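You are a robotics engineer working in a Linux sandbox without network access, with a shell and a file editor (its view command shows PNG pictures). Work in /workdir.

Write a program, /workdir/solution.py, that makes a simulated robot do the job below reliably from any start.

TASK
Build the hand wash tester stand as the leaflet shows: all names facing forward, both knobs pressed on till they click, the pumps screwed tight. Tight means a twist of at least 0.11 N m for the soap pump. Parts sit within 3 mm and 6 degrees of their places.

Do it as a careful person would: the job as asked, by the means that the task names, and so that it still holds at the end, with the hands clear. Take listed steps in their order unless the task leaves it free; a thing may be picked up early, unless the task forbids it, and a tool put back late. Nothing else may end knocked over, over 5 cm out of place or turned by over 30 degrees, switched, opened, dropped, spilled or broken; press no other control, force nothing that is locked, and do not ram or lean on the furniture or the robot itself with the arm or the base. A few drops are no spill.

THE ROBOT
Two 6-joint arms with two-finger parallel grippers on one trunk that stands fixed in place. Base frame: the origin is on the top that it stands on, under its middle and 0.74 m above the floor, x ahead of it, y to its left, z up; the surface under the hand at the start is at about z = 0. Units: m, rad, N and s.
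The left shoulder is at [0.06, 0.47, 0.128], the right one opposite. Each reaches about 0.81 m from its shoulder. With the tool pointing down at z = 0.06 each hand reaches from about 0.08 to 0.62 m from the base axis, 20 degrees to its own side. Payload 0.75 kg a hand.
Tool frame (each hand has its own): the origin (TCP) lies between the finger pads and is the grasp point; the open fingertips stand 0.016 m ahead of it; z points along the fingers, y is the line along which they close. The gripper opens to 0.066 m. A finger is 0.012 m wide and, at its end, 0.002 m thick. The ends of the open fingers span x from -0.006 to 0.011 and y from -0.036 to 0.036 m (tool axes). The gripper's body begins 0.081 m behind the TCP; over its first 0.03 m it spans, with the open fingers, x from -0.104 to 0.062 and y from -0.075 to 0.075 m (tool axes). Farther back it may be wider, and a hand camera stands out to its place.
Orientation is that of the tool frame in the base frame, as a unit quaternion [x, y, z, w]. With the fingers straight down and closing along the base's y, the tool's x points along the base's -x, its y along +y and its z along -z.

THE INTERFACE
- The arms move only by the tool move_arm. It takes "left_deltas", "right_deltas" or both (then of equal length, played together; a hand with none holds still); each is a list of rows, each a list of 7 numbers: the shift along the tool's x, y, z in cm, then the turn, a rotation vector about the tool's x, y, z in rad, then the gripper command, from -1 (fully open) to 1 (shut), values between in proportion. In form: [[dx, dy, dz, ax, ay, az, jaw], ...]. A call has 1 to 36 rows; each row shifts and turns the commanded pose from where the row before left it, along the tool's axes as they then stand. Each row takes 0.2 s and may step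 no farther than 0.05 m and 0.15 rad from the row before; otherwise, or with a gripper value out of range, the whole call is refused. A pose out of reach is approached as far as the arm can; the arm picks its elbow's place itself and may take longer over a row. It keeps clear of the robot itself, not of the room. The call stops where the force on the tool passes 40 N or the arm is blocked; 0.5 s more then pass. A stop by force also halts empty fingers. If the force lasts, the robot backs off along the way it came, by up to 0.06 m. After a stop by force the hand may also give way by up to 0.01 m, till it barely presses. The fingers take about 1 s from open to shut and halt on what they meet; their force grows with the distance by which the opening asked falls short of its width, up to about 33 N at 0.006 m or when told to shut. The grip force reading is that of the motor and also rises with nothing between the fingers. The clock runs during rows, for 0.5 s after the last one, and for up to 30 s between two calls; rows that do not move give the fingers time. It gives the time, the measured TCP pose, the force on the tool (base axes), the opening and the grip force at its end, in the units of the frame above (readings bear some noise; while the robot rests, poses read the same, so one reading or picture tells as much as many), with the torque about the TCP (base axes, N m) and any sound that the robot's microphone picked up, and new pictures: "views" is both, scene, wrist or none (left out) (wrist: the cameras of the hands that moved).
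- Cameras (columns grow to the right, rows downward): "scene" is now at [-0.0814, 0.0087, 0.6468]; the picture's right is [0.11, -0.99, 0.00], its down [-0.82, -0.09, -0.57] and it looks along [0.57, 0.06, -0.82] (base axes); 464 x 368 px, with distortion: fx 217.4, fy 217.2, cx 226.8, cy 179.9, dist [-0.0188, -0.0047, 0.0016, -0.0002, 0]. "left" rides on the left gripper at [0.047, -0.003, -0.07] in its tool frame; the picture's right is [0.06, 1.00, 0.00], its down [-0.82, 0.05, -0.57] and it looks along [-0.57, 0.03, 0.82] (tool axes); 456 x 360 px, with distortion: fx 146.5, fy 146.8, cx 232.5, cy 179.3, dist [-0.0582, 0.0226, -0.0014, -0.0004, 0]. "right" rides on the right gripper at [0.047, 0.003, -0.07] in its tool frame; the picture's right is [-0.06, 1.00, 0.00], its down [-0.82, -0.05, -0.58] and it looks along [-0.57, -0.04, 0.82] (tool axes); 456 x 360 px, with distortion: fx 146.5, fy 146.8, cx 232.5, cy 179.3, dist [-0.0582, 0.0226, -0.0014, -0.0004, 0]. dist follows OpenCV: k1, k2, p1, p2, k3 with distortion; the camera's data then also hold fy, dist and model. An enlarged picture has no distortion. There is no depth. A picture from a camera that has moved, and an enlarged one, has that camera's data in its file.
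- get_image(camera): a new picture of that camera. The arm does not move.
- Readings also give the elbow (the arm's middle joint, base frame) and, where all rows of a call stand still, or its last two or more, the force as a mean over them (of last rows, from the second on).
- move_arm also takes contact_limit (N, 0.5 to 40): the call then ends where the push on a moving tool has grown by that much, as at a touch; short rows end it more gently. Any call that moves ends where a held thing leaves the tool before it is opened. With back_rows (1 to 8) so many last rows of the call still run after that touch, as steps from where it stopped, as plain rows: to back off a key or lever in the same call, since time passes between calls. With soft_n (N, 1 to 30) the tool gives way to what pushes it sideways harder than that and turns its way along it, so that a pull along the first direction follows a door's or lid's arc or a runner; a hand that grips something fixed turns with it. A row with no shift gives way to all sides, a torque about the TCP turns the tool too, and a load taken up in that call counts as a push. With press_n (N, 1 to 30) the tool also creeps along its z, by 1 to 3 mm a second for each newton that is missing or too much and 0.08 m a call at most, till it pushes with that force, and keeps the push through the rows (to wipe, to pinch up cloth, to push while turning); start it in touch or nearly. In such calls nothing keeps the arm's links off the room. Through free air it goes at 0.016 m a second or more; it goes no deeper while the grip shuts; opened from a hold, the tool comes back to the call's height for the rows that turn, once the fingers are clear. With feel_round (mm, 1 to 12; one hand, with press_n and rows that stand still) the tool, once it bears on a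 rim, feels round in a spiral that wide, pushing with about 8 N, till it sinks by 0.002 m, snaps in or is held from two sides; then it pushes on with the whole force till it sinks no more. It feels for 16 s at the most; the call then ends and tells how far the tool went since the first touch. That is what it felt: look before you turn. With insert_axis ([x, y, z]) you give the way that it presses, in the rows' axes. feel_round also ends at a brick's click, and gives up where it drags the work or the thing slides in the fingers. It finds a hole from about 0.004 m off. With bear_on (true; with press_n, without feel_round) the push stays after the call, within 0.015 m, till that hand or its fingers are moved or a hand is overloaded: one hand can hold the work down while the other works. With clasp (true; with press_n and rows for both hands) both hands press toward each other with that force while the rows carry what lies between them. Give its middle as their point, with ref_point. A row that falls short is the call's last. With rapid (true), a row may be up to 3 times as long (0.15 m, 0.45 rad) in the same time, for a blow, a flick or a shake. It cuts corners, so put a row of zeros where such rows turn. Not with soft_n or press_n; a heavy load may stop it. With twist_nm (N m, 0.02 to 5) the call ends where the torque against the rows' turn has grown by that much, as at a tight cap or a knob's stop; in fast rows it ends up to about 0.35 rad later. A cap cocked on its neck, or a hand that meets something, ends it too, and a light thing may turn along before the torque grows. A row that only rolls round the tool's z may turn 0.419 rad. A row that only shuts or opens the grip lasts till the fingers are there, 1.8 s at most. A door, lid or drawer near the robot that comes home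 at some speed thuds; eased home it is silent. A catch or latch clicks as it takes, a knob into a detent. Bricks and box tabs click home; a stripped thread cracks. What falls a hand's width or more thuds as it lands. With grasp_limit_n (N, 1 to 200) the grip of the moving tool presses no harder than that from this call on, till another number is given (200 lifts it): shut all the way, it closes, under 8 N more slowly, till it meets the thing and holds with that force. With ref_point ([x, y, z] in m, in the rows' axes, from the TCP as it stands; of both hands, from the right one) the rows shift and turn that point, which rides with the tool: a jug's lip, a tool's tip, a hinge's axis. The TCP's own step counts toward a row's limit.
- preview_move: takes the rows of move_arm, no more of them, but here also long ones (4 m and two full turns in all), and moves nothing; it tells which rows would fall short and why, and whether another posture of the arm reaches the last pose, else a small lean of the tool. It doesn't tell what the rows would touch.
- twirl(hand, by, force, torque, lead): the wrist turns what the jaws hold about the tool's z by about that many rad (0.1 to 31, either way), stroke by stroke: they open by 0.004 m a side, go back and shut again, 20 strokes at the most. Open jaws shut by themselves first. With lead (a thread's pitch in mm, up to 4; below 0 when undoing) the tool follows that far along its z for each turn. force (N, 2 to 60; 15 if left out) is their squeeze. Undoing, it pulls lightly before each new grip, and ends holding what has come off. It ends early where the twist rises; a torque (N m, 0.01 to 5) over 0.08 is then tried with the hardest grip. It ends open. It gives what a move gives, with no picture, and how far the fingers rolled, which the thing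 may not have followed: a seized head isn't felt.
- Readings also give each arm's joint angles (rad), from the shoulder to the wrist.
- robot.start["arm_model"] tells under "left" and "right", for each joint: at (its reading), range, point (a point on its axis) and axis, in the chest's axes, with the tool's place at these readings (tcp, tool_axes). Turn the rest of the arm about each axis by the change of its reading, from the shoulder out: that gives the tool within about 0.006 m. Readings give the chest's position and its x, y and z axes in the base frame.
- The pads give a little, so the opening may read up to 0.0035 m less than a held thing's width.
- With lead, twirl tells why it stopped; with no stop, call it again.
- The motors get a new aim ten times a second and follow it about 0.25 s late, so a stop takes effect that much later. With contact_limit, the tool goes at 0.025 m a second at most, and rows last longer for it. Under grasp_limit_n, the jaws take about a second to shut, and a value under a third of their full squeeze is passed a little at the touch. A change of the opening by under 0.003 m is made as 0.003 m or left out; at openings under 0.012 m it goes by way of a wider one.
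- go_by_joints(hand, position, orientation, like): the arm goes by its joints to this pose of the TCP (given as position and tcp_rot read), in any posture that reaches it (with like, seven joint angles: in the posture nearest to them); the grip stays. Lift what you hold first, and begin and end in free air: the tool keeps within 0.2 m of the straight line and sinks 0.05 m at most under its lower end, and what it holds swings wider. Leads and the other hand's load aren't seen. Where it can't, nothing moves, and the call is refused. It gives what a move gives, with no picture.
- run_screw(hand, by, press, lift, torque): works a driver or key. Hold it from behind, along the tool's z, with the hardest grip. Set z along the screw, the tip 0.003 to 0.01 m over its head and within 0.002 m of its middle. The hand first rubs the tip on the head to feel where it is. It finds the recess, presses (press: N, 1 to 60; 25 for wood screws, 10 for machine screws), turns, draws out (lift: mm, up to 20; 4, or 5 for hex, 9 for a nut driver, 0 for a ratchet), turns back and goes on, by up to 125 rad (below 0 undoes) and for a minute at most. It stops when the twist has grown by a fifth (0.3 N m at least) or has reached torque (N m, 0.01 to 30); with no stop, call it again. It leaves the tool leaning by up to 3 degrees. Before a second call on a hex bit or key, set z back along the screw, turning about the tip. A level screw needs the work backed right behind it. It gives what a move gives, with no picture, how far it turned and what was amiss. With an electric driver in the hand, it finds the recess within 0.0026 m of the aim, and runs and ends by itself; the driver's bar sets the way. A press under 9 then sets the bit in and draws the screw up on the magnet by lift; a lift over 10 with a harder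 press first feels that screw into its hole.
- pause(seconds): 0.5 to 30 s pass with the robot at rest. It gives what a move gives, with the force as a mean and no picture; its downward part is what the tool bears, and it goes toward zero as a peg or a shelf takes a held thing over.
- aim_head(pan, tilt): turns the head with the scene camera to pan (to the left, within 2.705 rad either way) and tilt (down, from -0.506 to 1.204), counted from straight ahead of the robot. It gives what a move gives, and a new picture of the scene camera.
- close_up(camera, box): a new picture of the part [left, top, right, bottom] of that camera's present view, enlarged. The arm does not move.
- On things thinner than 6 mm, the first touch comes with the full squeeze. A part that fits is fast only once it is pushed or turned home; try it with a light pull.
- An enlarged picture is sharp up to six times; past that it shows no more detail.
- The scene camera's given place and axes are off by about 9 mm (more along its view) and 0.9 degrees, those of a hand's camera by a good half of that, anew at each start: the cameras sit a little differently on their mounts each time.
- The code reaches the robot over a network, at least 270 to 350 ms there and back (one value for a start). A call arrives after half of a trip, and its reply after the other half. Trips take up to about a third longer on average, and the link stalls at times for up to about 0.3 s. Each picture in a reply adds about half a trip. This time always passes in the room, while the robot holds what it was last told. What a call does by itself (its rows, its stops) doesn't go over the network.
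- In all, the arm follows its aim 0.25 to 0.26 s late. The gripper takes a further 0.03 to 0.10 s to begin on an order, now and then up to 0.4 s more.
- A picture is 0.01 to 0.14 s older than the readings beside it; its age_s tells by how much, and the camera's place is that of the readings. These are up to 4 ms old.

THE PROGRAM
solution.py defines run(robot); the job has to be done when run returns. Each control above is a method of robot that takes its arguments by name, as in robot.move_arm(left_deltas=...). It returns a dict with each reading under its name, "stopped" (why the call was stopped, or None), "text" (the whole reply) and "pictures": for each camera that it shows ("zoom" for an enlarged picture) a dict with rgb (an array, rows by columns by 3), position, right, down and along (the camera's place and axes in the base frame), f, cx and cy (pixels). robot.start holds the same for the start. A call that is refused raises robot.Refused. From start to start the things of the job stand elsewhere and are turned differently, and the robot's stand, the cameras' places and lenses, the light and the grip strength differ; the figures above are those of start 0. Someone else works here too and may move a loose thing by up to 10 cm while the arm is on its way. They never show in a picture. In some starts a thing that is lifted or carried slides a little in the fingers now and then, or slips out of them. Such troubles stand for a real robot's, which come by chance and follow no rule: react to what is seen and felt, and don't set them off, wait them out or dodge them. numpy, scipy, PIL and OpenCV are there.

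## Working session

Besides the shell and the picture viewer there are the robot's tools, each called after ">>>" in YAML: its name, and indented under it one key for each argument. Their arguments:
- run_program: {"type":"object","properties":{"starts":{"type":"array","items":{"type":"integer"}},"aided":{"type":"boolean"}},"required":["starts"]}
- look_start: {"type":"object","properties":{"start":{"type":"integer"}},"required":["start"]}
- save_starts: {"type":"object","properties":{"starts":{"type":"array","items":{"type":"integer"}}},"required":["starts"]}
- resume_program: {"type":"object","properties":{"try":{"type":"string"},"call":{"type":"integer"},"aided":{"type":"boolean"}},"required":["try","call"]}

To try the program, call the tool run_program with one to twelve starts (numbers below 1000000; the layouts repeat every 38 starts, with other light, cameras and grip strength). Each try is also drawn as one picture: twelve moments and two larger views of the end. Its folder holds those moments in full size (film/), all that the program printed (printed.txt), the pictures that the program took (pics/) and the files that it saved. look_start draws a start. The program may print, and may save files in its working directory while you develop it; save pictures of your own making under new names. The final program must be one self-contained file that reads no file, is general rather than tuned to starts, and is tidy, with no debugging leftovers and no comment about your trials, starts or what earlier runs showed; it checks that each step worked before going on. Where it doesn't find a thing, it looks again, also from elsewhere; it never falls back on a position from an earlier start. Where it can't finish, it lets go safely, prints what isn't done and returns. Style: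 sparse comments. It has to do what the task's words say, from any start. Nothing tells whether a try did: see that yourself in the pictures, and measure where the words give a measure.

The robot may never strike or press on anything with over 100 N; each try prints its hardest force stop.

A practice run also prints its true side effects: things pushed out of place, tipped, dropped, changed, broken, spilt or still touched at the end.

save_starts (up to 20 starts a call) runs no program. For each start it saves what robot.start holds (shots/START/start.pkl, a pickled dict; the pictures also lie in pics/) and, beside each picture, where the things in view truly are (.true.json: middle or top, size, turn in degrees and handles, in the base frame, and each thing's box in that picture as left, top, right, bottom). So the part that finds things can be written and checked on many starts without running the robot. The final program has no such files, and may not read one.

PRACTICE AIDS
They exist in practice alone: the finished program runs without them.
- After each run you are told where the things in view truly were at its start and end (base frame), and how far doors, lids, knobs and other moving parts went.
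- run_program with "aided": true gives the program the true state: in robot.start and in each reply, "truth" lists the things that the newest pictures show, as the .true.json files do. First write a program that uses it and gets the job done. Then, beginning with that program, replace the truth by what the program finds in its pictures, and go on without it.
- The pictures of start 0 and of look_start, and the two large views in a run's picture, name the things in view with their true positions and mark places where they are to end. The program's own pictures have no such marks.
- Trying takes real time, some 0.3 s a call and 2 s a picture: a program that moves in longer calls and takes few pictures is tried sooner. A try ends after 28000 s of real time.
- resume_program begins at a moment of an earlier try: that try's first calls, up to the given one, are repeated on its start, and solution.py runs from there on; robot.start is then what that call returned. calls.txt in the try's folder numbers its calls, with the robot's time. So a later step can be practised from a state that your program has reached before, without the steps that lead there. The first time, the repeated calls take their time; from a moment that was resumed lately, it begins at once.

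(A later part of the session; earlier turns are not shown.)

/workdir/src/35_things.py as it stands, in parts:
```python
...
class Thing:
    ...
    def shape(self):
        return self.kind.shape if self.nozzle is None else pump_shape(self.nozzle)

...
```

View /workdir/view/a.png

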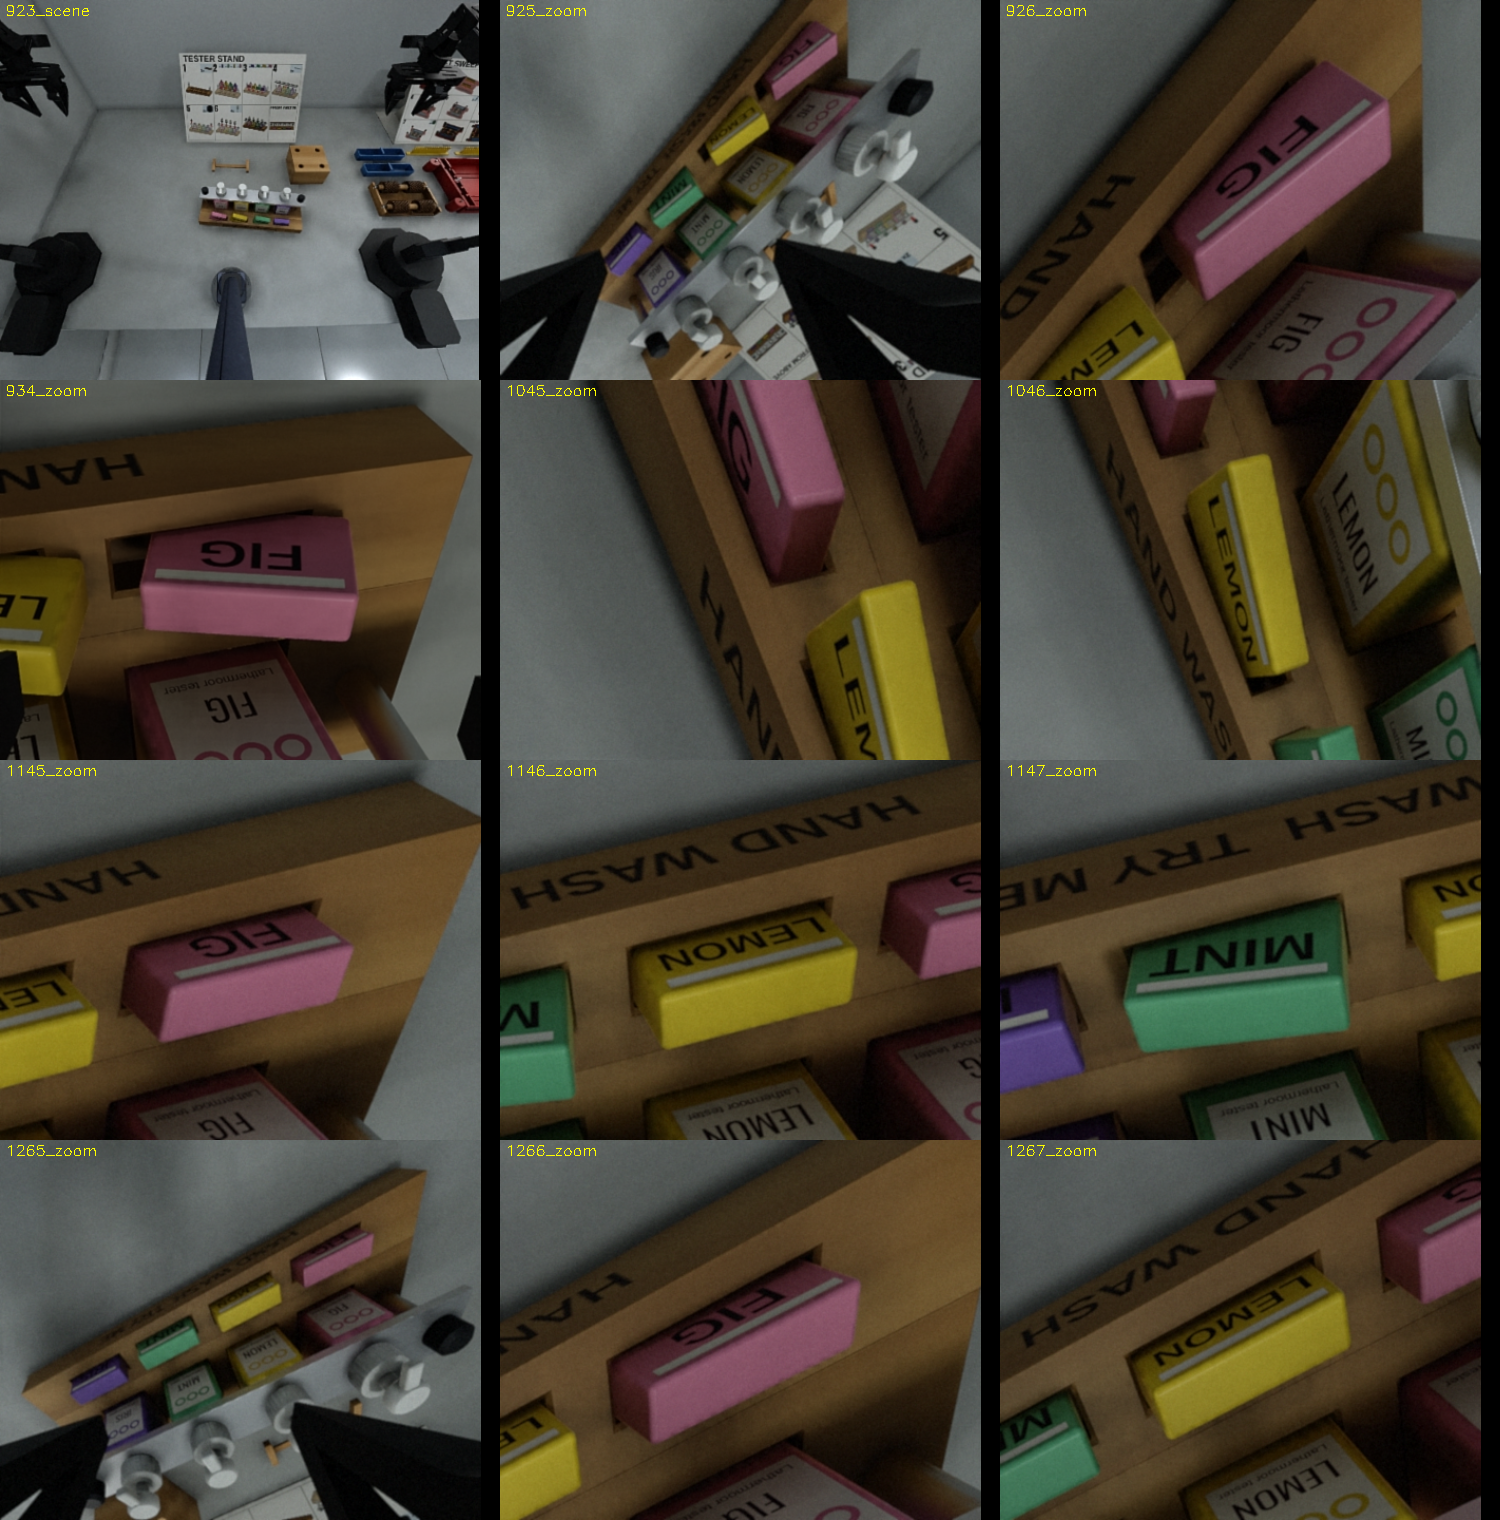

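```bash
cd /workdir && sed -n 112,470p src/60_search.py
```

```text
    return BASE.shape.solids[0].gap(inner).min() < -0.002 and beside > 0.005


def sight_of(room, thing, view, slack):
    """Fits a resting thing that may be `slack` mm off. The sight's `quality` tells how well it fits."""
    kind, pose = thing.kind, thing.settled()
    pivot = carry(pose, kind.holds[0] if kind is PUMP else kind.middle)  # a pump rocks on its collar
    turning = slack * MM / kind.reach(pose) / DEG * bool(kind.sides or abs(pose[2, 2]) < 0.9)
    tipping = 6 if thing.crooked or kind is PUMP else 0.4
    if thing.tumbled:
        ray = unit(view.pose[:3, 3] - pivot)
        axes = turn(unit(np.cross(Z, ray)) * between(Z, ray))
        guess = Guess(pose, [slack + 1, slack + 1, 7] + [min(0.4 / kind.radius, 13)] * 3, pivot, axes)
    else:
        guess = Guess(pose, (slack, slack, 2.5 if thing.crooked else 1.1, tipping, tipping, turning), pivot)
    sight = Sight(view, thing.shape, thing.tone, guess, screens=room.screens(thing, *room.all(BAR_REST)))
    sight.seek(guess, kind.grain, 800)
    sight = fit_from_many(sight, 16 if thing.crooked or thing.tone in REVERSED else 5)
    sight.quality = sight.share * min(sight.cover / 0.5, sight.count / 20, 1)
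    inner = lumps(kind, np.eye(4))
    inner = inner[sight.shows(inner)]
    if thing.tone not in REVERSED:
        sight.quality *= min(sample(sight.tone, sight.pixels(inner)[None]).mean() / 0.4, 1) if len(inner) else 0
    return sight


def read_name(thing, sight):
    """Adds to the evidence on which face bears the name: print is rough, a blank face is smooth."""
    half, y, low, high = thing.kind.name_zone
    z, x = np.mgrid[low:high:0.5, -half:half:0.5]
    for k, face in enumerate(thing.kind.faces):
        points = carry(face, np.stack([x, 0 * x + y, z], -1) * MM)
        pose, uv = sight.thing.pose @ face, sight.pixels(points)
        facing = -unit(sight.camera.pose[:3, 3] - carry(sight.thing.pose, points.mean((0, 1)))) @ pose[:3, 1]
        sharpness = abs(np.linalg.det([uv[0, 2] - uv[0, 0], uv[2, 0] - uv[0, 0]])) / norm(uv[2, 0] - uv[0, 0])
        if facing > 0.25 and sharpness > 0.6 and sight.shows(points[::3, ::3].reshape(-1, 3)).all():
            shade = sample(sight.view.rgb.mean(2), uv)
            strokes = ndimage.gaussian_filter(shade, (2.5, 1)) - ndimage.gaussian_filter(shade, (2.5, 3.5))
            rough = np.percentile(np.abs(strokes), 80) / shade.mean() + 1e-6
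            lower, upper = cv2.resize(sample(sight.tone, uv), (2, 2), interpolation=cv2.INTER_AREA).max(1)
            if thing.kind is BOTTLE and (lower > 0.45 or upper > 0.85):
                rough = 1e-6  # a label would cover the colour, all but the rings printed on its upper half
            note("  face", k, facing, sharpness, rough)
            thing.evidence[k] += np.clip(2 * np.log(rough / 0.034), -1, 1.5) * min(2.5 * facing * sharpness, 2)


def find_nozzle(thing, sight):
    scores = {}
    for angle in circle(72):
        trial = Sight(sight.view, pump_shape(angle), "white", sight.thing, sight.camera, sight.screens)
        if carry(sight.thing.pose, trial.shape.solids[-1].corners)[:, 2].min() > -0.004 and trial.choose():
            trial.match(1.2)
            close = np.clip(1.5 - np.abs(trial.misses(trial.uv)) / np.maximum(1.2 * trial.scale, 1.5), 0, 1)
            scores[angle] = np.sum(np.where(trial.outline, trial.weight * close - 0.45, 2.3 * trial.weight * close - 0.3))
            scores[angle] += 2 * (angle == thing.nozzle)
    thing.nozzle = max(scores, key=scores.get, default=None)


def pump_pose(pump, sight):
    """Only its nozzle tells how a pump is rolled, and one in the holder can't be sunk into it."""
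    pose = sight.thing.pose @ spin(Z, -rotvec((inv(pump.pose) @ sight.thing.pose)[:3, :3])[2])
    sight.thing = Guess(pose)
    find_nozzle(pump, sight)
    in_holder = np.isclose(pump.rest[2, 3], HOLDER_TOP * MM)
    return shift(in_holder * max(HOLDER_TOP * MM - pose[2, 3], 0) * Z) @ pose


def measure(room, thing, view, slack):
    """Updates a thing from a view, if it is about where it was."""
    sight = sight_of(room, thing, view, slack)
    note("measure", thing.name, sight.quality, sight.cover, offset(thing.pose, sight.thing.pose, thing.middle) / U6, show=[sight])
    if sight.quality < {"white": 0.5, "black": 0.7}.get(thing.tone, 0.4 if thing.placed else 0.55):
        return False
    thing.pose = pump_pose(thing, sight) if thing.kind is PUMP else sight.thing.pose
    thing.quality = sight.quality
    if thing.kind.name_zone:
        read_name(thing, sight)
    return True


def trials(room, thing, views):
    """Copies of the thing at its likeliest places, a few for each sort of attitude: (score, copy, view)."""
    kind, others, sorts = thing.kind, room.screens(thing, *room.all(BAR_REST)), {}
    supports = [other for other in room.things if other.kind is BAR_REST or thing.dropped and other.kind is not LEAFLET]
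    solids = [(solid, np.eye(4)) for solid in FIXTURES] + room.screens(thing, *supports)
    for score, pose, rest, view in candidates(room, views, thing):
        trial, eye, inner = copy(thing), view.pose[:3, 3], lumps(kind, pose)
        trial.pose, trial.rest, trial.nozzle = pose, rest, None
        trial.tumbled = any(rest is tumble for tumble in kind.tumbles)
        tried = sorts.setdefault((trial.tumbled, round(rest[2, 2])), [])
        if (len(tried) >= 6 or any(norm(inner[:, None] - t, axis=2).min(1).max() < 0.26 * kind.reach(pose) for t in tried)
                or any(solid.gap(carry(inv(at), inner[:8])).min() < 0 for solid, at in solids)
                or explained(room, thing, inner, eye).mean() > 0.5):
            continue
        if thing.dropped and trial.corners[:, 2].min() < 0.005:
            trial.pose = surfaced(room, thing, pose, eye)
            lift = (trial.pose - pose)[2, 3]
            if not trial.tumbled and abs(lift - BASE_TOP * MM) < 0.006:
                trial.rest = shift(BASE_TOP * MM * Z) @ rest
            else:
                trial.tumbled |= lift > 0.005
        trial.crooked = trial.tumbled or kind is PUMP and rest[2, 2] > 0.9
        if hidden(lumps(kind, trial.pose), eye, others).mean() < 0.7:
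            tried.append(inner)
            yield score, trial, view


def spot(room, thing, camera, views):
    """Finds a thing in views from where the camera now is, and confirms it in a close-up. Returns the rival fits."""
    fits = []
    for score, trial, view in trials(room, thing, views):
        sight = sight_of(room, trial, view, thing.kind.grain)
        trial.pose = sight.thing.pose
        if trial.tumbled or not (thing.dropped and sunk(room, trial)):
            fits.append((sight.quality + score * (0.3 if thing.dropped else 1) - trial.oddness, trial, sight))
    fits = [(trial, sight) for _, trial, sight in sorted(fits, key=lambda f: -f[0]) if sight.quality > 0.45 + trial.oddness]
    note("spot", thing.name, [(round(float(s.quality), 2), int(t.tumbled)) for t, s in fits[:3]])
    for trial, _ in fits[:2]:
        thing.adopt(trial)
        if measure(room, thing, camera.shoot(thing.corners), 2):
            return [(rival, sight) for rival, sight in fits if norm(rival.middle - thing.middle) < 0.05][:12]
    thing.pose = None
    return []


def decide(room, thing, rivals, view):
    """One view leaves the pose of a fallen thing in doubt: takes the fit that also holds in a second one."""
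    thing.pose = None
    for trial, first in rivals:
        second = sight_of(room, trial, view, 5)
        first.thing, first.camera = second.thing, Guess(first.view.pose, (3, 3, 3, 0, 0, 0))
        first.camera.u[:3] = (carry(second.thing.pose, thing.kind.middle) - trial.middle) / 0.003
        fit([first, second])
        trial.pose, trial.quality = second.thing.pose, first.share * second.share * min(second.count / 20, 1) - trial.oddness
    thing.adopt(max((trial for trial, _ in rivals), key=lambda trial: trial.quality))
    note("decided", thing.name, thing.tumbled, sorted(round(float(t.quality), 2) for t, _ in rivals)[-4:], thing.middle / MM, thing.pose[2, :3])
    thing.tumbled = False


def spot_all(room, things, camera, views):
    """What is found but fits poorly, or may have fallen, has to stand a second look, from elsewhere."""
    for thing, rivals in [(thing, spot(room, thing, camera, views)) for thing in things]:
        fallen = rivals and (thing.dropped or thing.oddness > 0.1)
        if fallen or rivals and thing.quality < 0.7:
            def worth(eyes):
                clear = np.mean([~hidden(p, eyes, room.screens(thing)) for p in lumps(thing.kind, thing.pose)[::3]], 0)
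                return clear + np.minimum(between(eyes - thing.middle, views[0].pose[:3, 3] - thing.middle), 0.6)

            with suppress(Failed):
                look_closely(room, thing, worth, thing.failures, rivals if fallen else ())


def survey(room, things):
    """Looks for things all over the table with the scene camera."""
    room.park()
    xs, ys = ((0.02, 0.3), (0.28, 0.68)), ((-0.48, -0.14), (-0.17, 0.17), (0.14, 0.52))
    views = [room.head.shoot(np.array(list(itertools.product(x, y, (0, 0.05)))), 0) for x in xs for y in ys]
    spot_all(room, things, room.head, views)


def best_viewpoint(room, target, distances, worth, seed=0):
    """The arm and the free pose from which its camera sees the target, by the worth of the camera's place."""
    poses, options = viewpoints(target, distances, 1500, seed=seed), []
    for arm in room.arms:
        q, eyes = arm.solve(poses), (poses @ arm.mount)[:, :3, 3]
        merit = np.where((arm.leeway(q) > 0.05) & (poses[:, 2, 3] > 0.1), worth(eyes), -9)
        merit -= 0.04 * np.abs(q - arm.q).max(1) + 0.2 * np.maximum(np.abs(q[:, 3]) - 1.2, 0)
        best = np.argsort(-merit)[:400]
        best = best[(merit[best] > -5) & (room.transit_gap(arm, q[best]) > 0.03)]
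        options += [(merit[k], arm, poses[k]) for k in best[:1]]
    if not options:
        raise Failed("no hand can get a view of that place")
    return max(options, key=lambda option: option[0])[1:]


def visit(room, arm, pose):
    room.park(room.other(arm))
    room.travel(arm, pose)


def look_closely(room, thing, worth, attempt, rivals=()):
    """Measures a thing with a hand's camera; each further attempt favours another side."""
    side = np.random.default_rng(attempt).normal(0, 0.2 * bool(attempt), 3)

    def merit(eyes):
        return worth(eyes) + unit(eyes - thing.middle) @ side - norm(eyes - thing.middle, axis=1)

    arm, pose = best_viewpoint(room, thing.middle, (0.17, 0.4), merit, attempt)
    visit(room, arm, pose)
    view = arm.shoot(thing.corners, 20 if rivals else 8)
    if rivals:
        decide(room, thing, rivals, view)
    if not measure(room, thing, view, 4) and not thing.placed:
        raise Lost(thing)


def explore(room, things, looks):
    """Searches with the hands' cameras, first where a thing was lost and where the scene camera can't see."""
    points, rng = table_grid(0.02) + 0.01 * Z, np.random.default_rng(looks)
    need = 0.03 + hidden(points, room.head.eye()[:3, 3], room.screens())
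    need *= clearance(np.append(points, 0 * points[:, :1], 1)[:, None], room.obstacles(), floor=False) > 0.008
    need += sum(2 * np.exp(-(norm(points - thing.lost_at, axis=1) / 0.09) ** 2)
                for thing in things if thing.pose is None and thing.lost_at is not None)
    need *= np.min([norm(points - arm.shoulder, axis=1) for arm in room.arms], 0) < 0.68
    close = norm(points[:, None] - points, axis=2) < 0.09
    for look in range(looks):
        missing = [thing for thing in things if thing.pose is None]
        if not missing:
            return
        zone = close[np.argmax(close @ need)]
        target, toward = np.average(points[zone], 0, need[zone] + 1e-9), unit(Z + rng.normal(0, 0.2, 3))
        try:
            arm, pose = best_viewpoint(room, target, (0.25, 0.33), lambda eyes: unit(eyes - target) @ toward, look)
            visit(room, arm, pose)
            view = arm.shoot(points[zone], 25)
            spot_all(room, missing, arm, [view])
            need[view.inside(view.project(points), 20) & ~hidden(points, view.pose[:3, 3], room.screens())] *= 0.1
        except Failed as failure:
            print(failure)
        need[zone] *= 0.4


def read_faces(room, thing):
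    """Looks at the faces that may bear the name."""
    for look in range(3):
        if thing.front_known:
            break
        faces = (thing.pose @ thing.kind.faces)[thing.evidence > thing.evidence.max() - 1]
        half, y, low, _ = np.array(thing.kind.name_zone) * MM

        def worth(eyes):
            clear = [~np.any([hidden(carry(face, [1.3 * x, y, low]), eyes, room.screens(thing)) for x in (-half, half)], 0)
                     * np.clip(-4 * unit(eyes - carry(face, [0, y, low])) @ face[:3, 1] - 1.2, 0, 1) for face in faces]
            return np.minimum(np.sum(clear, 0), len(faces) - 1)

        look_closely(room, thing, worth, look + 3 * thing.failures)


def turn_to_front(thing):
    """Once the name is found, its face becomes the first. Returns that turn of the thing's frame."""
    if not (thing.kind.name_zone and thing.front_known):
        return np.eye(4)
    face = thing.kind.faces[np.argmax(thing.evidence)]
    thing.rest, thing.evidence = thing.rest @ face, 1.5 * (np.arange(len(thing.evidence)) == 0)
    return face


def find_leaflet(room):
    guess = Guess(shift(0.52 * X), (15, 50, 0, 0, 0, 3))
    sight = Sight(room.head.shoot(), LEAFLET.shape, "white", guess)
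    sight.reversed = -1
    sight.seek(guess, LEAFLET.grain, 3000)
    fit([sight], (8, 5))
    note("leaflet", sight.share, guess.pose[:3, 3] * 1000, show=[sight])
    room.all(LEAFLET)[0].pose = guess.pose


def fit_stand(room, view, pose, slack=2.5, screens=()):
    """Fits the base with all that is on it: its pose, and how many edge samples were found and expected."""
    room.put_base(levelled(pose))
    guess = Guess(room.base.pose, (slack, slack, 1.2, 0.4, 0.4, slack / 3), room.base.middle)
    camera = Guess(view.pose, (0, 0, 0 if room.ready else 25, 0, 0, 0), axes=view.pose[:3, :3])
    sights = [Sight(view, Shape(thing.shape.step).join(thing.shape, inv(guess.pose) @ thing.pose), thing.tone, guess,
                    camera, room.screens(thing) + list(screens))
              for thing in room.things if thing is room.base or thing.placed and thing.kind.sides]
    if slack > 3:
        sights[0].seek(guess, slack, 800)
    fit(sights, (4, 2.5, 1.5, 1) if room.ready else (8, 6, 4, 2.5, 1.5, 1))
    found, expected = sum(s.count for s in sights), sum(s.outline.sum() for s in sights)
    note("base", found / max(expected, 1), found, offset(pose, guess.pose, view.pose[:3, 3] * [1, 1, 0]) / U6, np.sqrt(np.diag(guess.covariance)) / U6, show=sights)
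    room.put_base(pose)
    return guess.pose, found, expected


def see_base(room, view, screens=(), slack=2.5):
    """Updates the base's pose, if the view shows enough of it. False if it isn't there."""
    pose, found, expected = fit_stand(room, view, room.base.pose, slack, screens)
    if found > max(0.55 * expected, 40):
        room.put_base(pose)
    return found > 0.55 * (expected - 50)


def spot_base(room, camera):
    view, tried, fits = camera.shoot(), [], []
    for _, pose, _, _ in candidates(room, [view], room.base):
        corners = carry(pose, BASE.shape.corners)
        if len(tried) < 8 and all(np.abs(corners - other).max() > 0.025 for other in tried):
            tried.append(corners)
            fits.append(fit_stand(room, view, pose, 6))
    for pose, _, _ in sorted(fits, key=lambda f: -f[1] / (f[2] + 20))[:2]:
        pose, found, expected = fit_stand(room, camera.shoot(carry(pose, BASE.shape.corners)), pose)
        if found > max(0.55 * (expected - 50), 40):
            return levelled(pose)
    return None


def find_base(room):
    """Looks for the base with the scene camera, then with those of the free hands."""
    room.put_base(None)
    room.put_base(spot_base(room, room.head))
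    for arm in room.arms:
        if room.base.pose is None and not arm.held:
            visit(room, arm, shift((0.22, 0.1 * arm.side, 0.27)) @ spin(Y, np.pi))
            room.put_base(spot_base(room, arm))
            room.park(arm)
    if room.base.pose is None:
        room.base.failures += 1
        raise Failed("the base is nowhere to be seen")


def check_base(room):
    room.park()
    view = room.head.shoot()
    if room.base.pose is None or not see_base(room, view, slack=5):
        find_base(room)
    return view


def count_pumps(room):
    """A neck that shows its colour bears no pump; any other does."""
    for bottle in room.all(BOTTLE):
        rim = carry(bottle.pose, (NECK_TOP * Z + 8 * spin(Z, circle(12))[:, :3, 0]) * MM)
        bare = sample(room.picture.tone(bottle.tone), room.picture.project(rim)[None]).mean() > 0.06
        booked = [pump for pump in room.all(PUMP) if pump.placed and norm((pump.seat - bottle.seat)[:2, 3]) < 0.01]
        missing = sorted((pump for pump in room.all(PUMP) if pump.pose is None), key=lambda pump: pump.sought)
        for pump in (booked if bare else [] if booked else missing[:1]):
            pump.seat = shift((*bottle.seat[:2, 3], THREAD_TOP * MM))
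            pump.pose, pump.placed, pump.crooked, pump.wound = room.base.pose @ pump.seat, True, True, 0
            if bare:
                pump.lose(pump.middle)
            note("neck", bottle.name, bare)


def refresh(room, wanted):
    """Checks that the loose things are where they were, and looks for the ones that aren't."""
    before, room.picture = room.picture, check_base(room)
    if wanted.kind is PUMP:
        count_pumps(room)
    loose = [thing for thing in room.things if not thing.placed and thing.kind not in (BASE, LEAFLET, BAR_REST)]
    for thing in loose if before else ():
        if thing.pose is None or hidden(thing.corners, room.head.eye()[:3, 3], room.screens(thing)).mean() > 0.6:
            continue
        uv = room.picture.project(thing.corners)
        patch = np.stack(np.meshgrid(*np.linspace(uv.min(0) - 2, uv.max(0) + 2, 30).T), -1)
        alike = np.corrcoef([sample(view.rgb, patch).ravel() for view in (before, room.picture)])[0, 1]
        if not alike > 0.9 and not measure(room, thing, room.head.shoot(thing.corners), 5):
            thing.lose(thing.middle)
    missing = [thing for thing in loose if thing.pose is None]
    if any(not thing.sought or thing is wanted for thing in missing):
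        survey(room, missing)
        room.unseen = []
        explore(room, missing, 4 + 4 * wanted.failures * (wanted.pose is None))
    for thing in loose:
        thing.sought = thing.pose is None
    bar, rest = room.all(BAR) + room.all(BAR_REST)
    if rest.pose is None and bar.pose is not None:
        rest.pose = levelled(bar.pose)
```

```bash
cd /workdir && python - <<'E'
import cv2,numpy as np,json
d='runs/060_start601/pics/'
ns=['383_zoom','387_zoom','404_zoom','407_zoom','412_zoom','416_zoom','433_zoom','447_right','467_right','495_zoom','522_zoom','597_zoom']
ims=[]
for n in ns:
    im=cv2.imread(d+n+'.png')
    s=min(500/im.shape[1],380/im.shape[0]); im=cv2.resize(im,None,fx=s,fy=s,interpolation=cv2.INTER_AREA)
    c=np.zeros((380,500,3),np.uint8); c[:im.shape[0],:im.shape[1]]=im; cv2.putText(c,n,(5,15),0,0.5,(0,255,255)); ims.append(c)
cv2.imwrite('view/a.png',np.vstack([np.hstack(ims[i:i+3]) for i in range(0,12,3)]))
E
cat src/35_things.py | sed -n 60,151p; sed -n 975,1002p runs/060_start601/calls.txt
```

```text
    def width(self, grasps):
        return self.widths[self.hold(grasps), np.abs(grasps[..., 1, :3]).argmax(-1)]


def cage(half_x, half_y, z0, z1, r, n):
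    return np.vstack([beads((x, y, z0), (x, y, z1), r, r, n) for x in (-half_x, half_x) for y in {-half_y, half_y}])


BASE = Kind("base", base_shape(), "wood", 6, 1)
HOLDER = Kind("pump holder", holder_shape(), "wood", 6, 4)
LEAFLET = Kind("leaflet", leaflet_shape(), "white", 15, 1)
BAR_REST = Kind("bar rest", rest_shape(), "wood", 4, 2)
BAR = Kind("bar", bar_shape(), "metal", 4, 2, faces=spin(Z, circle(2))).handled(
    {3.5: (300, 40)}, 10, 55, 17, 40, np.vstack([beads((-144, y, 3.5), (144, y, 3.5), 8, 8, 20) for y in (-13, 13)]))
BAR.rests.insert(0, shift(REST_TOP * MM * Z))
BOTTLE = Kind("bottle", bottle_shape(), None, 5, 4, (0, 90), spin(Z, circle(4)), (13, -21, 38, 62)).handled(
    {56: (42, 42), 84: 22}, 5, 75, 20, 45,
    np.vstack([cage(12, 12, 11, 60, 13, 5), beads((0, 0, 83), (0, 0, 83), 14, 14, 1)]))
TILE = Kind("tile", tile_shape(), None, 3, 2, (0, 90),
            [flip @ half for flip in (np.eye(4), shift(0.03 * Z) @ spin(Y, np.pi)) for half in spin(Z, circle(2))],
            (11, -6, 18.5, 23.5)).handled(
    {24: (44, 12), 6: (44, 12)}, 9, 50, 12, 35, np.vstack([cage(x, 0, 6, 24, 8, 3) for x in (5, 16)]))
KNOB = Kind("knob", knob_shape(), "black", 3, 0, (0, 90)).handled(
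    {10: 20}, 10, 50, 12, 35, beads((0, 0, 9), (0, 0, 9), 13, 13, 1))
PUMP = Kind("pump", pump_shape(), "white", 3, 0, (100, 86), spin(Z, circle(4))).handled(
    {8.5: 30, -32: 4, -54: 4}, 8, 60, 5, 85,
    np.vstack([beads((0, 0, -63), (0, 0, -8), 4, 7, 8), beads((0, 0, 8), (0, 0, 33), 17, 26, 2)])).pinched(17, 23.5)
PARTS = (BOTTLE, TILE, BAR, KNOB, PUMP)


class Thing:
    def __init__(self, kind, colour=None, seat=None):
        self.kind, self.tone, self.name = kind, colour or kind.tone, f"{colour} {kind.name}" if colour else kind.name
        self.seat = seat
        self.pose = self.nozzle = self.lost_at = None
        self.rest = kind.rests[0]
        self.crooked = self.tumbled = self.placed = self.done = self.sought = False
        self.failures = self.detours = self.aimings = self.tightenings = self.wound = self.quality = 0
        self.evidence = np.zeros(len(kind.faces))

    @property
    def shape(self):
        return self.kind.shape if self.nozzle is None else pump_shape(self.nozzle)

    @property
    def middle(self):
        return carry(self.pose, self.kind.middle)

    @property
    def corners(self):
        return carry(self.pose, self.shape.corners)

    @property
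    def front_known(self):
        return not self.kind.name_zone or np.diff(np.sort(self.evidence))[-1] >= 1

    @property
    def dropped(self):
        return self.lost_at is not None and self.kind in PARTS

    @property
    def oddness(self):
        """How much better it has to fit in this attitude than in a usual one."""
        return 0.15 * (self.tumbled + (self.kind is KNOB) * (1 - self.pose[2, 2]))

    def adopt(self, trial):
        self.pose, self.rest, self.nozzle = trial.pose, trial.rest, None
        self.crooked, self.tumbled = trial.crooked, trial.tumbled
        self.evidence = -10.0 * ((self.pose @ self.kind.faces)[:, 2, 2] < -0.5) * (not self.dropped)

    def lose(self, where):
        self.pose, self.placed, self.done, self.lost_at = None, False, False, where * [1, 1, 0]

    def settled(self):
        """Its pose, put back exactly on what it rests on."""
        if self.crooked or self.placed:
            return self.pose
        turned = frame(levelled(self.pose @ inv(self.rest))[:3, :3]) @ self.rest
        return shift((self.middle - carry(turned, self.kind.middle)) * [1, 1, 0]) @ turned


def seat(x, y, z):
    return shift(np.array([x, y, z]) * MM)


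def make_things():
    return ([Thing(kind) for kind in (BASE, LEAFLET, HOLDER, BAR_REST)] + [Thing(BAR, seat=seat(0, ROW_Y, BAR_Z))]
            + [Thing(BOTTLE, colour, seat(x, ROW_Y, POCKET_FLOOR)) for colour, x in zip(COLOURS, POCKET_X)]
            + [Thing(TILE, colour, seat(x, SLOT_Y, SLOT_FLOOR)) for colour, x in zip(COLOURS, POCKET_X)]
            + [Thing(KNOB) for _ in POST_X] + [Thing(PUMP) for _ in POCKET_X])


975 2668.4 s get_image
976 2671.2 s move_arm
977 2671.5 s get_image
978 2674.6 s move_arm
979 2684.1 s move_arm
980 2685.1 s go_by_joints
981 2686.8 s move_arm
982 2689.0 s move_arm
983 2690.6 s move_arm
984 2690.9 s get_image
985 2691.6 s close_up
986 2697.1 s move_arm
987 2697.4 s get_image
988 2698.3 s close_up
989 2698.9 s get_image
990 2707.5 s move_arm
991 2708.7 s move_arm
992 2709.1 s close_up
993 2709.8 s close_up
994 2710.3 s close_up
995 2711.6 s go_by_joints
996 2712.7 s go_by_joints
997 2714.5 s move_arm
998 2716.3 s move_arm
999 2724.4 s move_arm
1000 2725.7 s move_arm
1001 2726.0 s get_image
1002 2728.2 s go_by_joints
```

View /workdir/view/a.png

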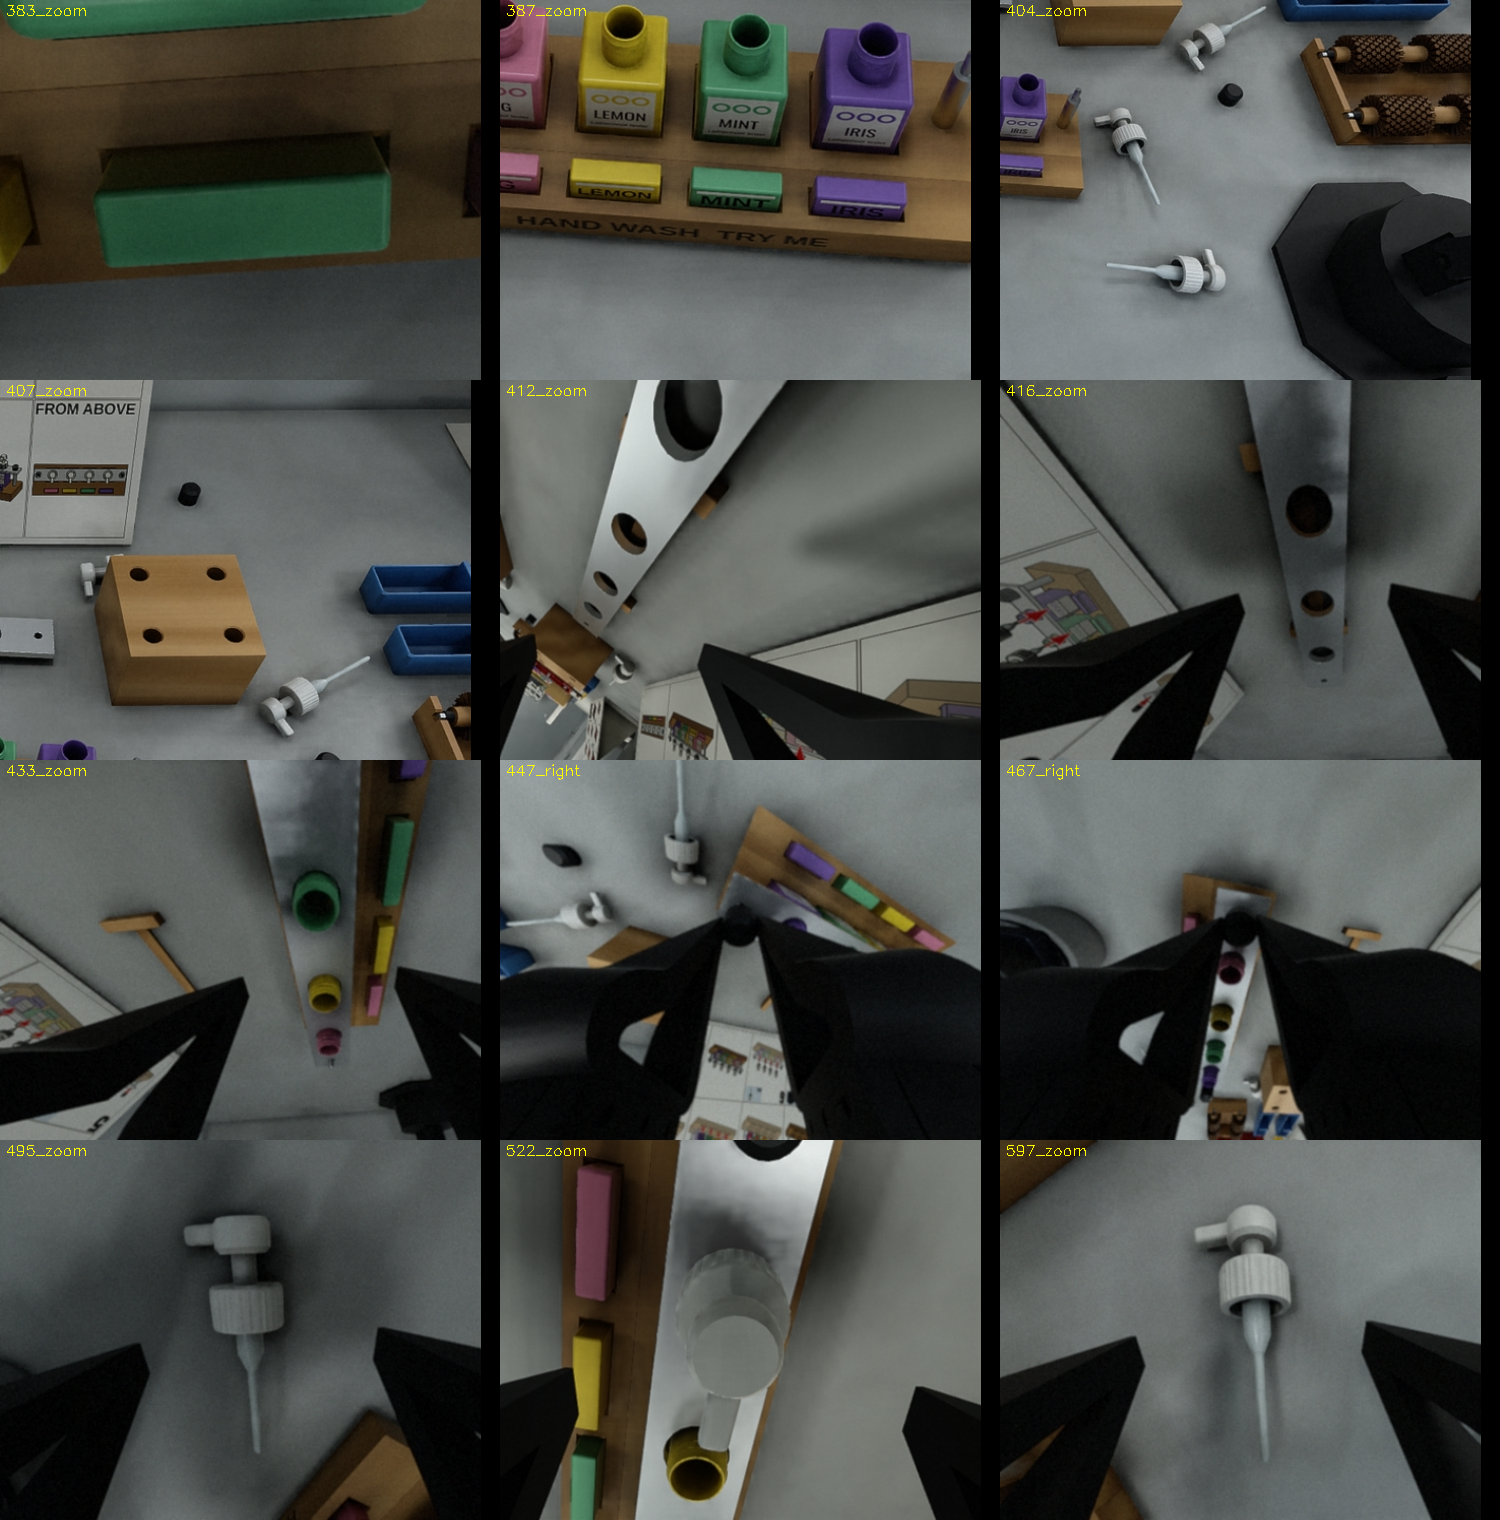

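```bash
cd /workdir && python - <<'E'
import cv2,numpy as np,json
d='runs/060_start601/pics/'
ns=['582_scene','617_scene','643_scene','706_scene','725_scene','759_scene','821_scene','838_scene','861_scene','923_scene']
ims=[]
for n in ns:
    im=cv2.imread(d+n+'.png')[165:235,180:305]
    im=cv2.resize(im,(500,280),interpolation=cv2.INTER_CUBIC); cv2.putText(im,n,(5,15),0,0.5,(0,255,255)); ims.append(im)
ims+=[ims[0]*0]*2
cv2.imwrite('view/a.png',np.vstack([np.hstack(ims[i:i+3]) for i in range(0,12,3)]))
ns=['580_zoom','645_right','702_right','727_right','745_right','761_right','776_right','818_right','863_right','878_right','890_right','920_right']
ims=[]
for n in ns:
    im=cv2.imread(d+n+'.png'); cv2.putText(im,n,(5,15),0,0.5,(0,255,255)); ims.append(im)
cv2.imwrite('view/b.png',np.vstack([np.hstack(ims[i:i+3]) for i in range(0,12,3)]))
E
```

```text
(no output)
```

View /workdir/view/a.png

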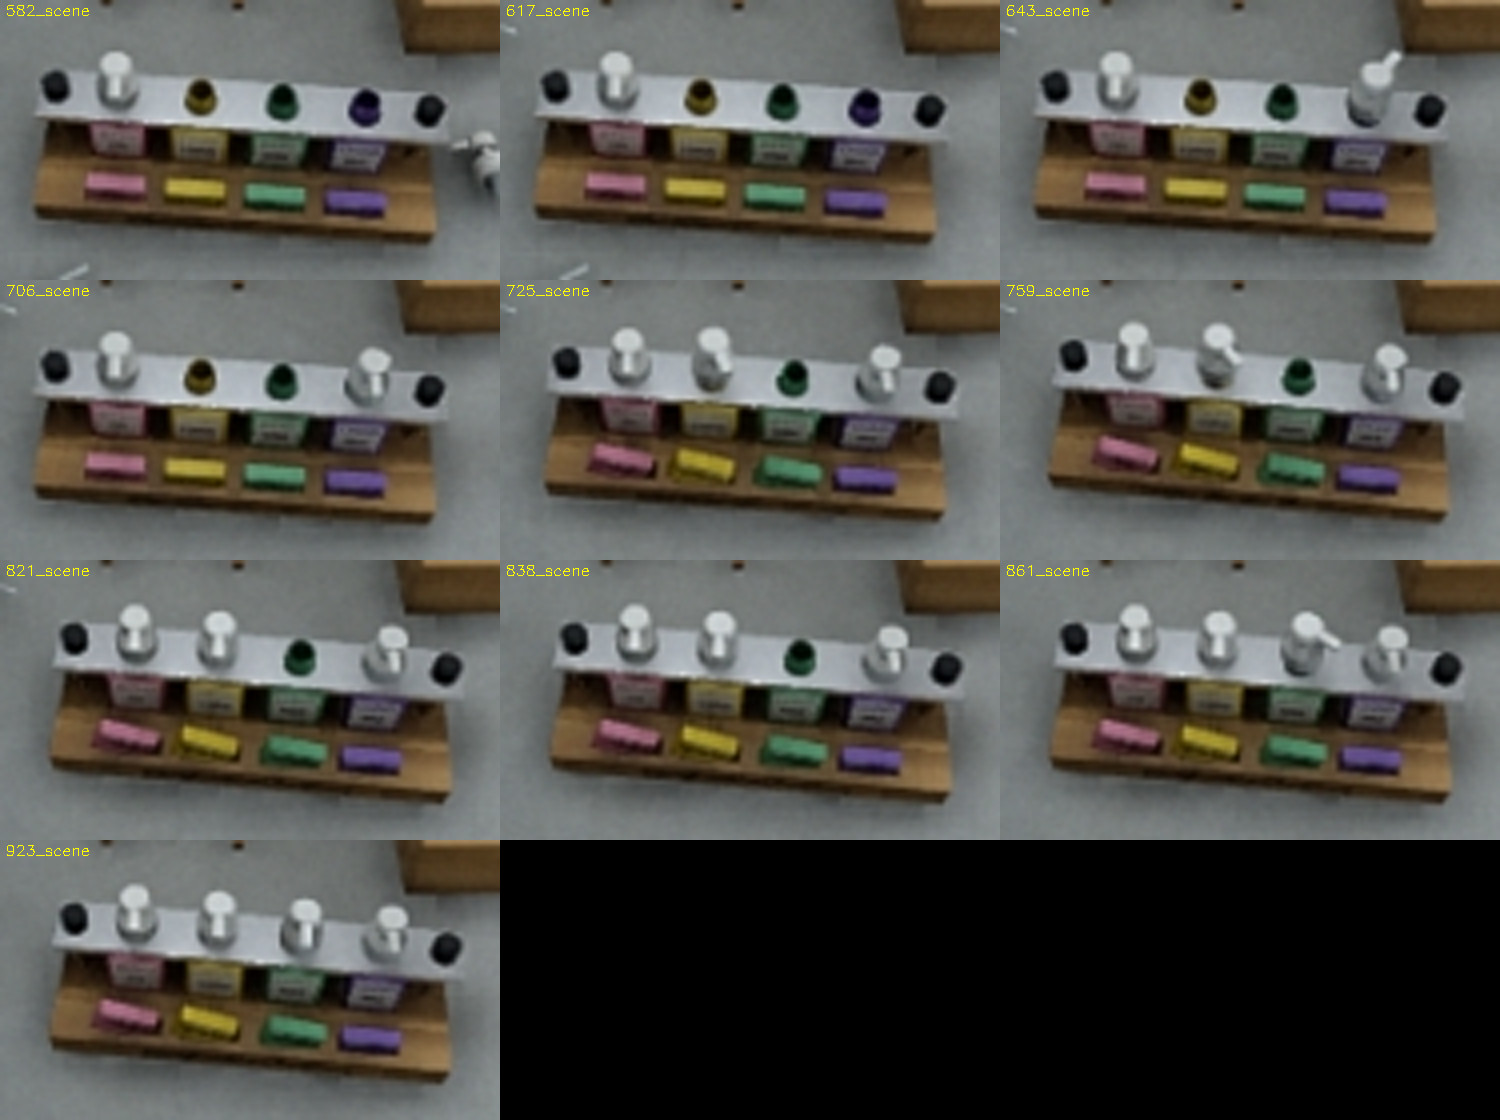

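View /workdir/view/b.png

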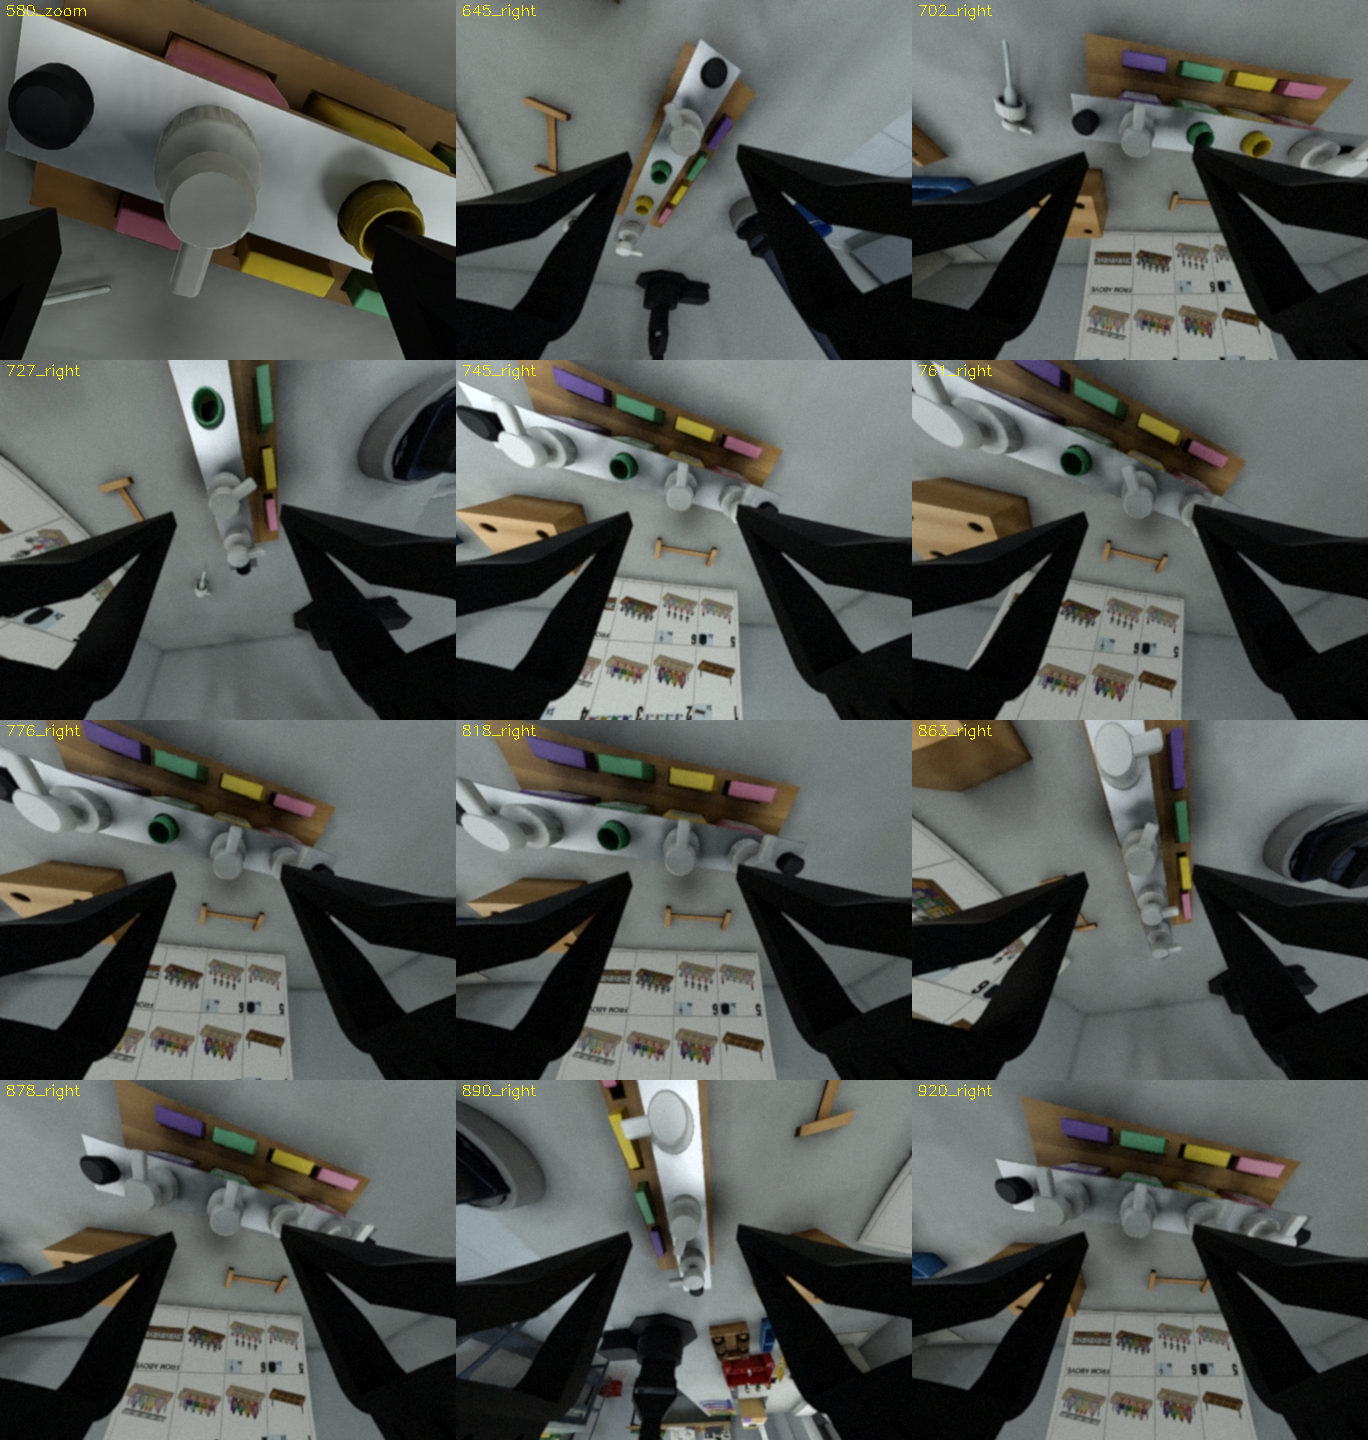

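```bash
cd /workdir && python - <<'E'
import cv2,numpy as np,json
d='runs/060_start601/pics/'
ns=['932_scene','943_scene','990_scene','1004_scene','1039_scene','1053_scene','1059_scene','1062_scene','1140_scene','1153_scene','1159_scene','1162_scene']
ims=[]
for n in ns:
    im=cv2.imread(d+n+'.png')[165:235,185:310]
    im=cv2.resize(im,(500,280),interpolation=cv2.INTER_CUBIC); cv2.putText(im,n,(5,15),0,0.5,(0,255,255)); ims.append(im)
cv2.imwrite('view/a.png',np.vstack([np.hstack(ims[i:i+3]) for i in range(0,12,3)]))
E
awk '$1>=1001 && $1<=1115' runs/060_start601/calls.txt | awk '{printf "%s:%s:%s  ", $1,$2,substr($4,1,4)}' | fold -w 200
```

```text
1001:2726.0:get_  1002:2728.2:go_b  1003:2729.2:go_b  1004:2729.6:get_  1005:2731.8:go_b  1006:2732.9:go_b  1007:2733.2:get_  1008:2735.4:go_b  1009:2736.5:go_b  1010:2736.8:get_  1011:2737.5:clos  10
12:2738.0:clos  1013:2738.5:clos  1014:2739.0:clos  1015:2739.5:clos  1016:2739.9:clos  1017:2770.4:clos  1018:2775.5:move  1019:2775.9:clos  1020:2783.9:move  1021:2788.8:move  1022:2789.2:clos  1023
:2802.1:clos  1024:2807.4:move  1025:2812.2:move  1026:2812.5:clos  1027:2819.8:move  1028:2824.1:move  1029:2824.4:clos  1030:2840.9:clos  1031:2845.7:move  1032:2850.5:move  1033:2850.7:clos  1034:2
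860.5:move  1035:2860.8:clos  1036:2866.5:move  1037:2872.2:move  1038:2872.5:clos  1039:2876.6:move  1040:2878.4:move  1041:2880.6:move  1042:2882.9:move  1043:2883.2:get_  1044:2888.7:move  1045:288
9.1:get_  1046:2893.1:go_b  1047:2894.5:move  1048:2896.3:move  1049:2898.2:move  1050:2900.0:move  1051:2901.8:move  1052:2902.8:go_b  1053:2907.8:move  1054:2908.1:get_  1055:2909.0:get_  1056:2919.
0:move  1057:2919.3:get_  1058:2924.9:move  1059:2927.0:move  1060:2928.6:move  1061:2930.9:move  1062:2932.5:move  1063:2932.9:clos  1064:2937.8:move  1065:2938.2:get_  1066:2939.1:clos  1067:2944.4:
move  1068:2944.7:clos  1069:2948.5:move  1070:2950.6:move  1071:2952.9:move  1072:2955.2:move  1073:2955.4:get_  1074:2960.8:move  1075:2961.1:get_  1076:2963.7:move  1077:2964.0:get_  1078:2967.2:mo
ve  1079:2976.1:move  1080:2977.2:go_b  1081:2978.6:move  1082:2981.0:move  1083:2982.7:move  1084:2983.0:get_  1085:2983.8:clos  1086:2989.8:move  1087:2990.1:get_  1088:2990.9:clos  1089:2991.5:get_
  1090:2996.5:move  1091:2996.8:clos  1092:2997.6:clos  1093:2998.1:clos  1094:2998.6:clos  1095:2999.8:go_b  1096:3000.9:go_b  1097:3002.7:move  1098:3004.5:move  1099:3008.8:move  1100:3009.1:get_  
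1101:3011.7:go_b  1102:3012.7:go_b  1103:3013.1:get_  1104:3015.6:go_b  1105:3016.6:go_b  1106:3016.9:get_  1107:3019.5:go_b  1108:3020.5:go_b  1109:3020.9:get_  1110:3021.8:clos  1111:3022.2:clos  11
12:3022.7:clos  1113:3023.2:clos  1114:3023.6:clos  1115:3024.1:clos  
```

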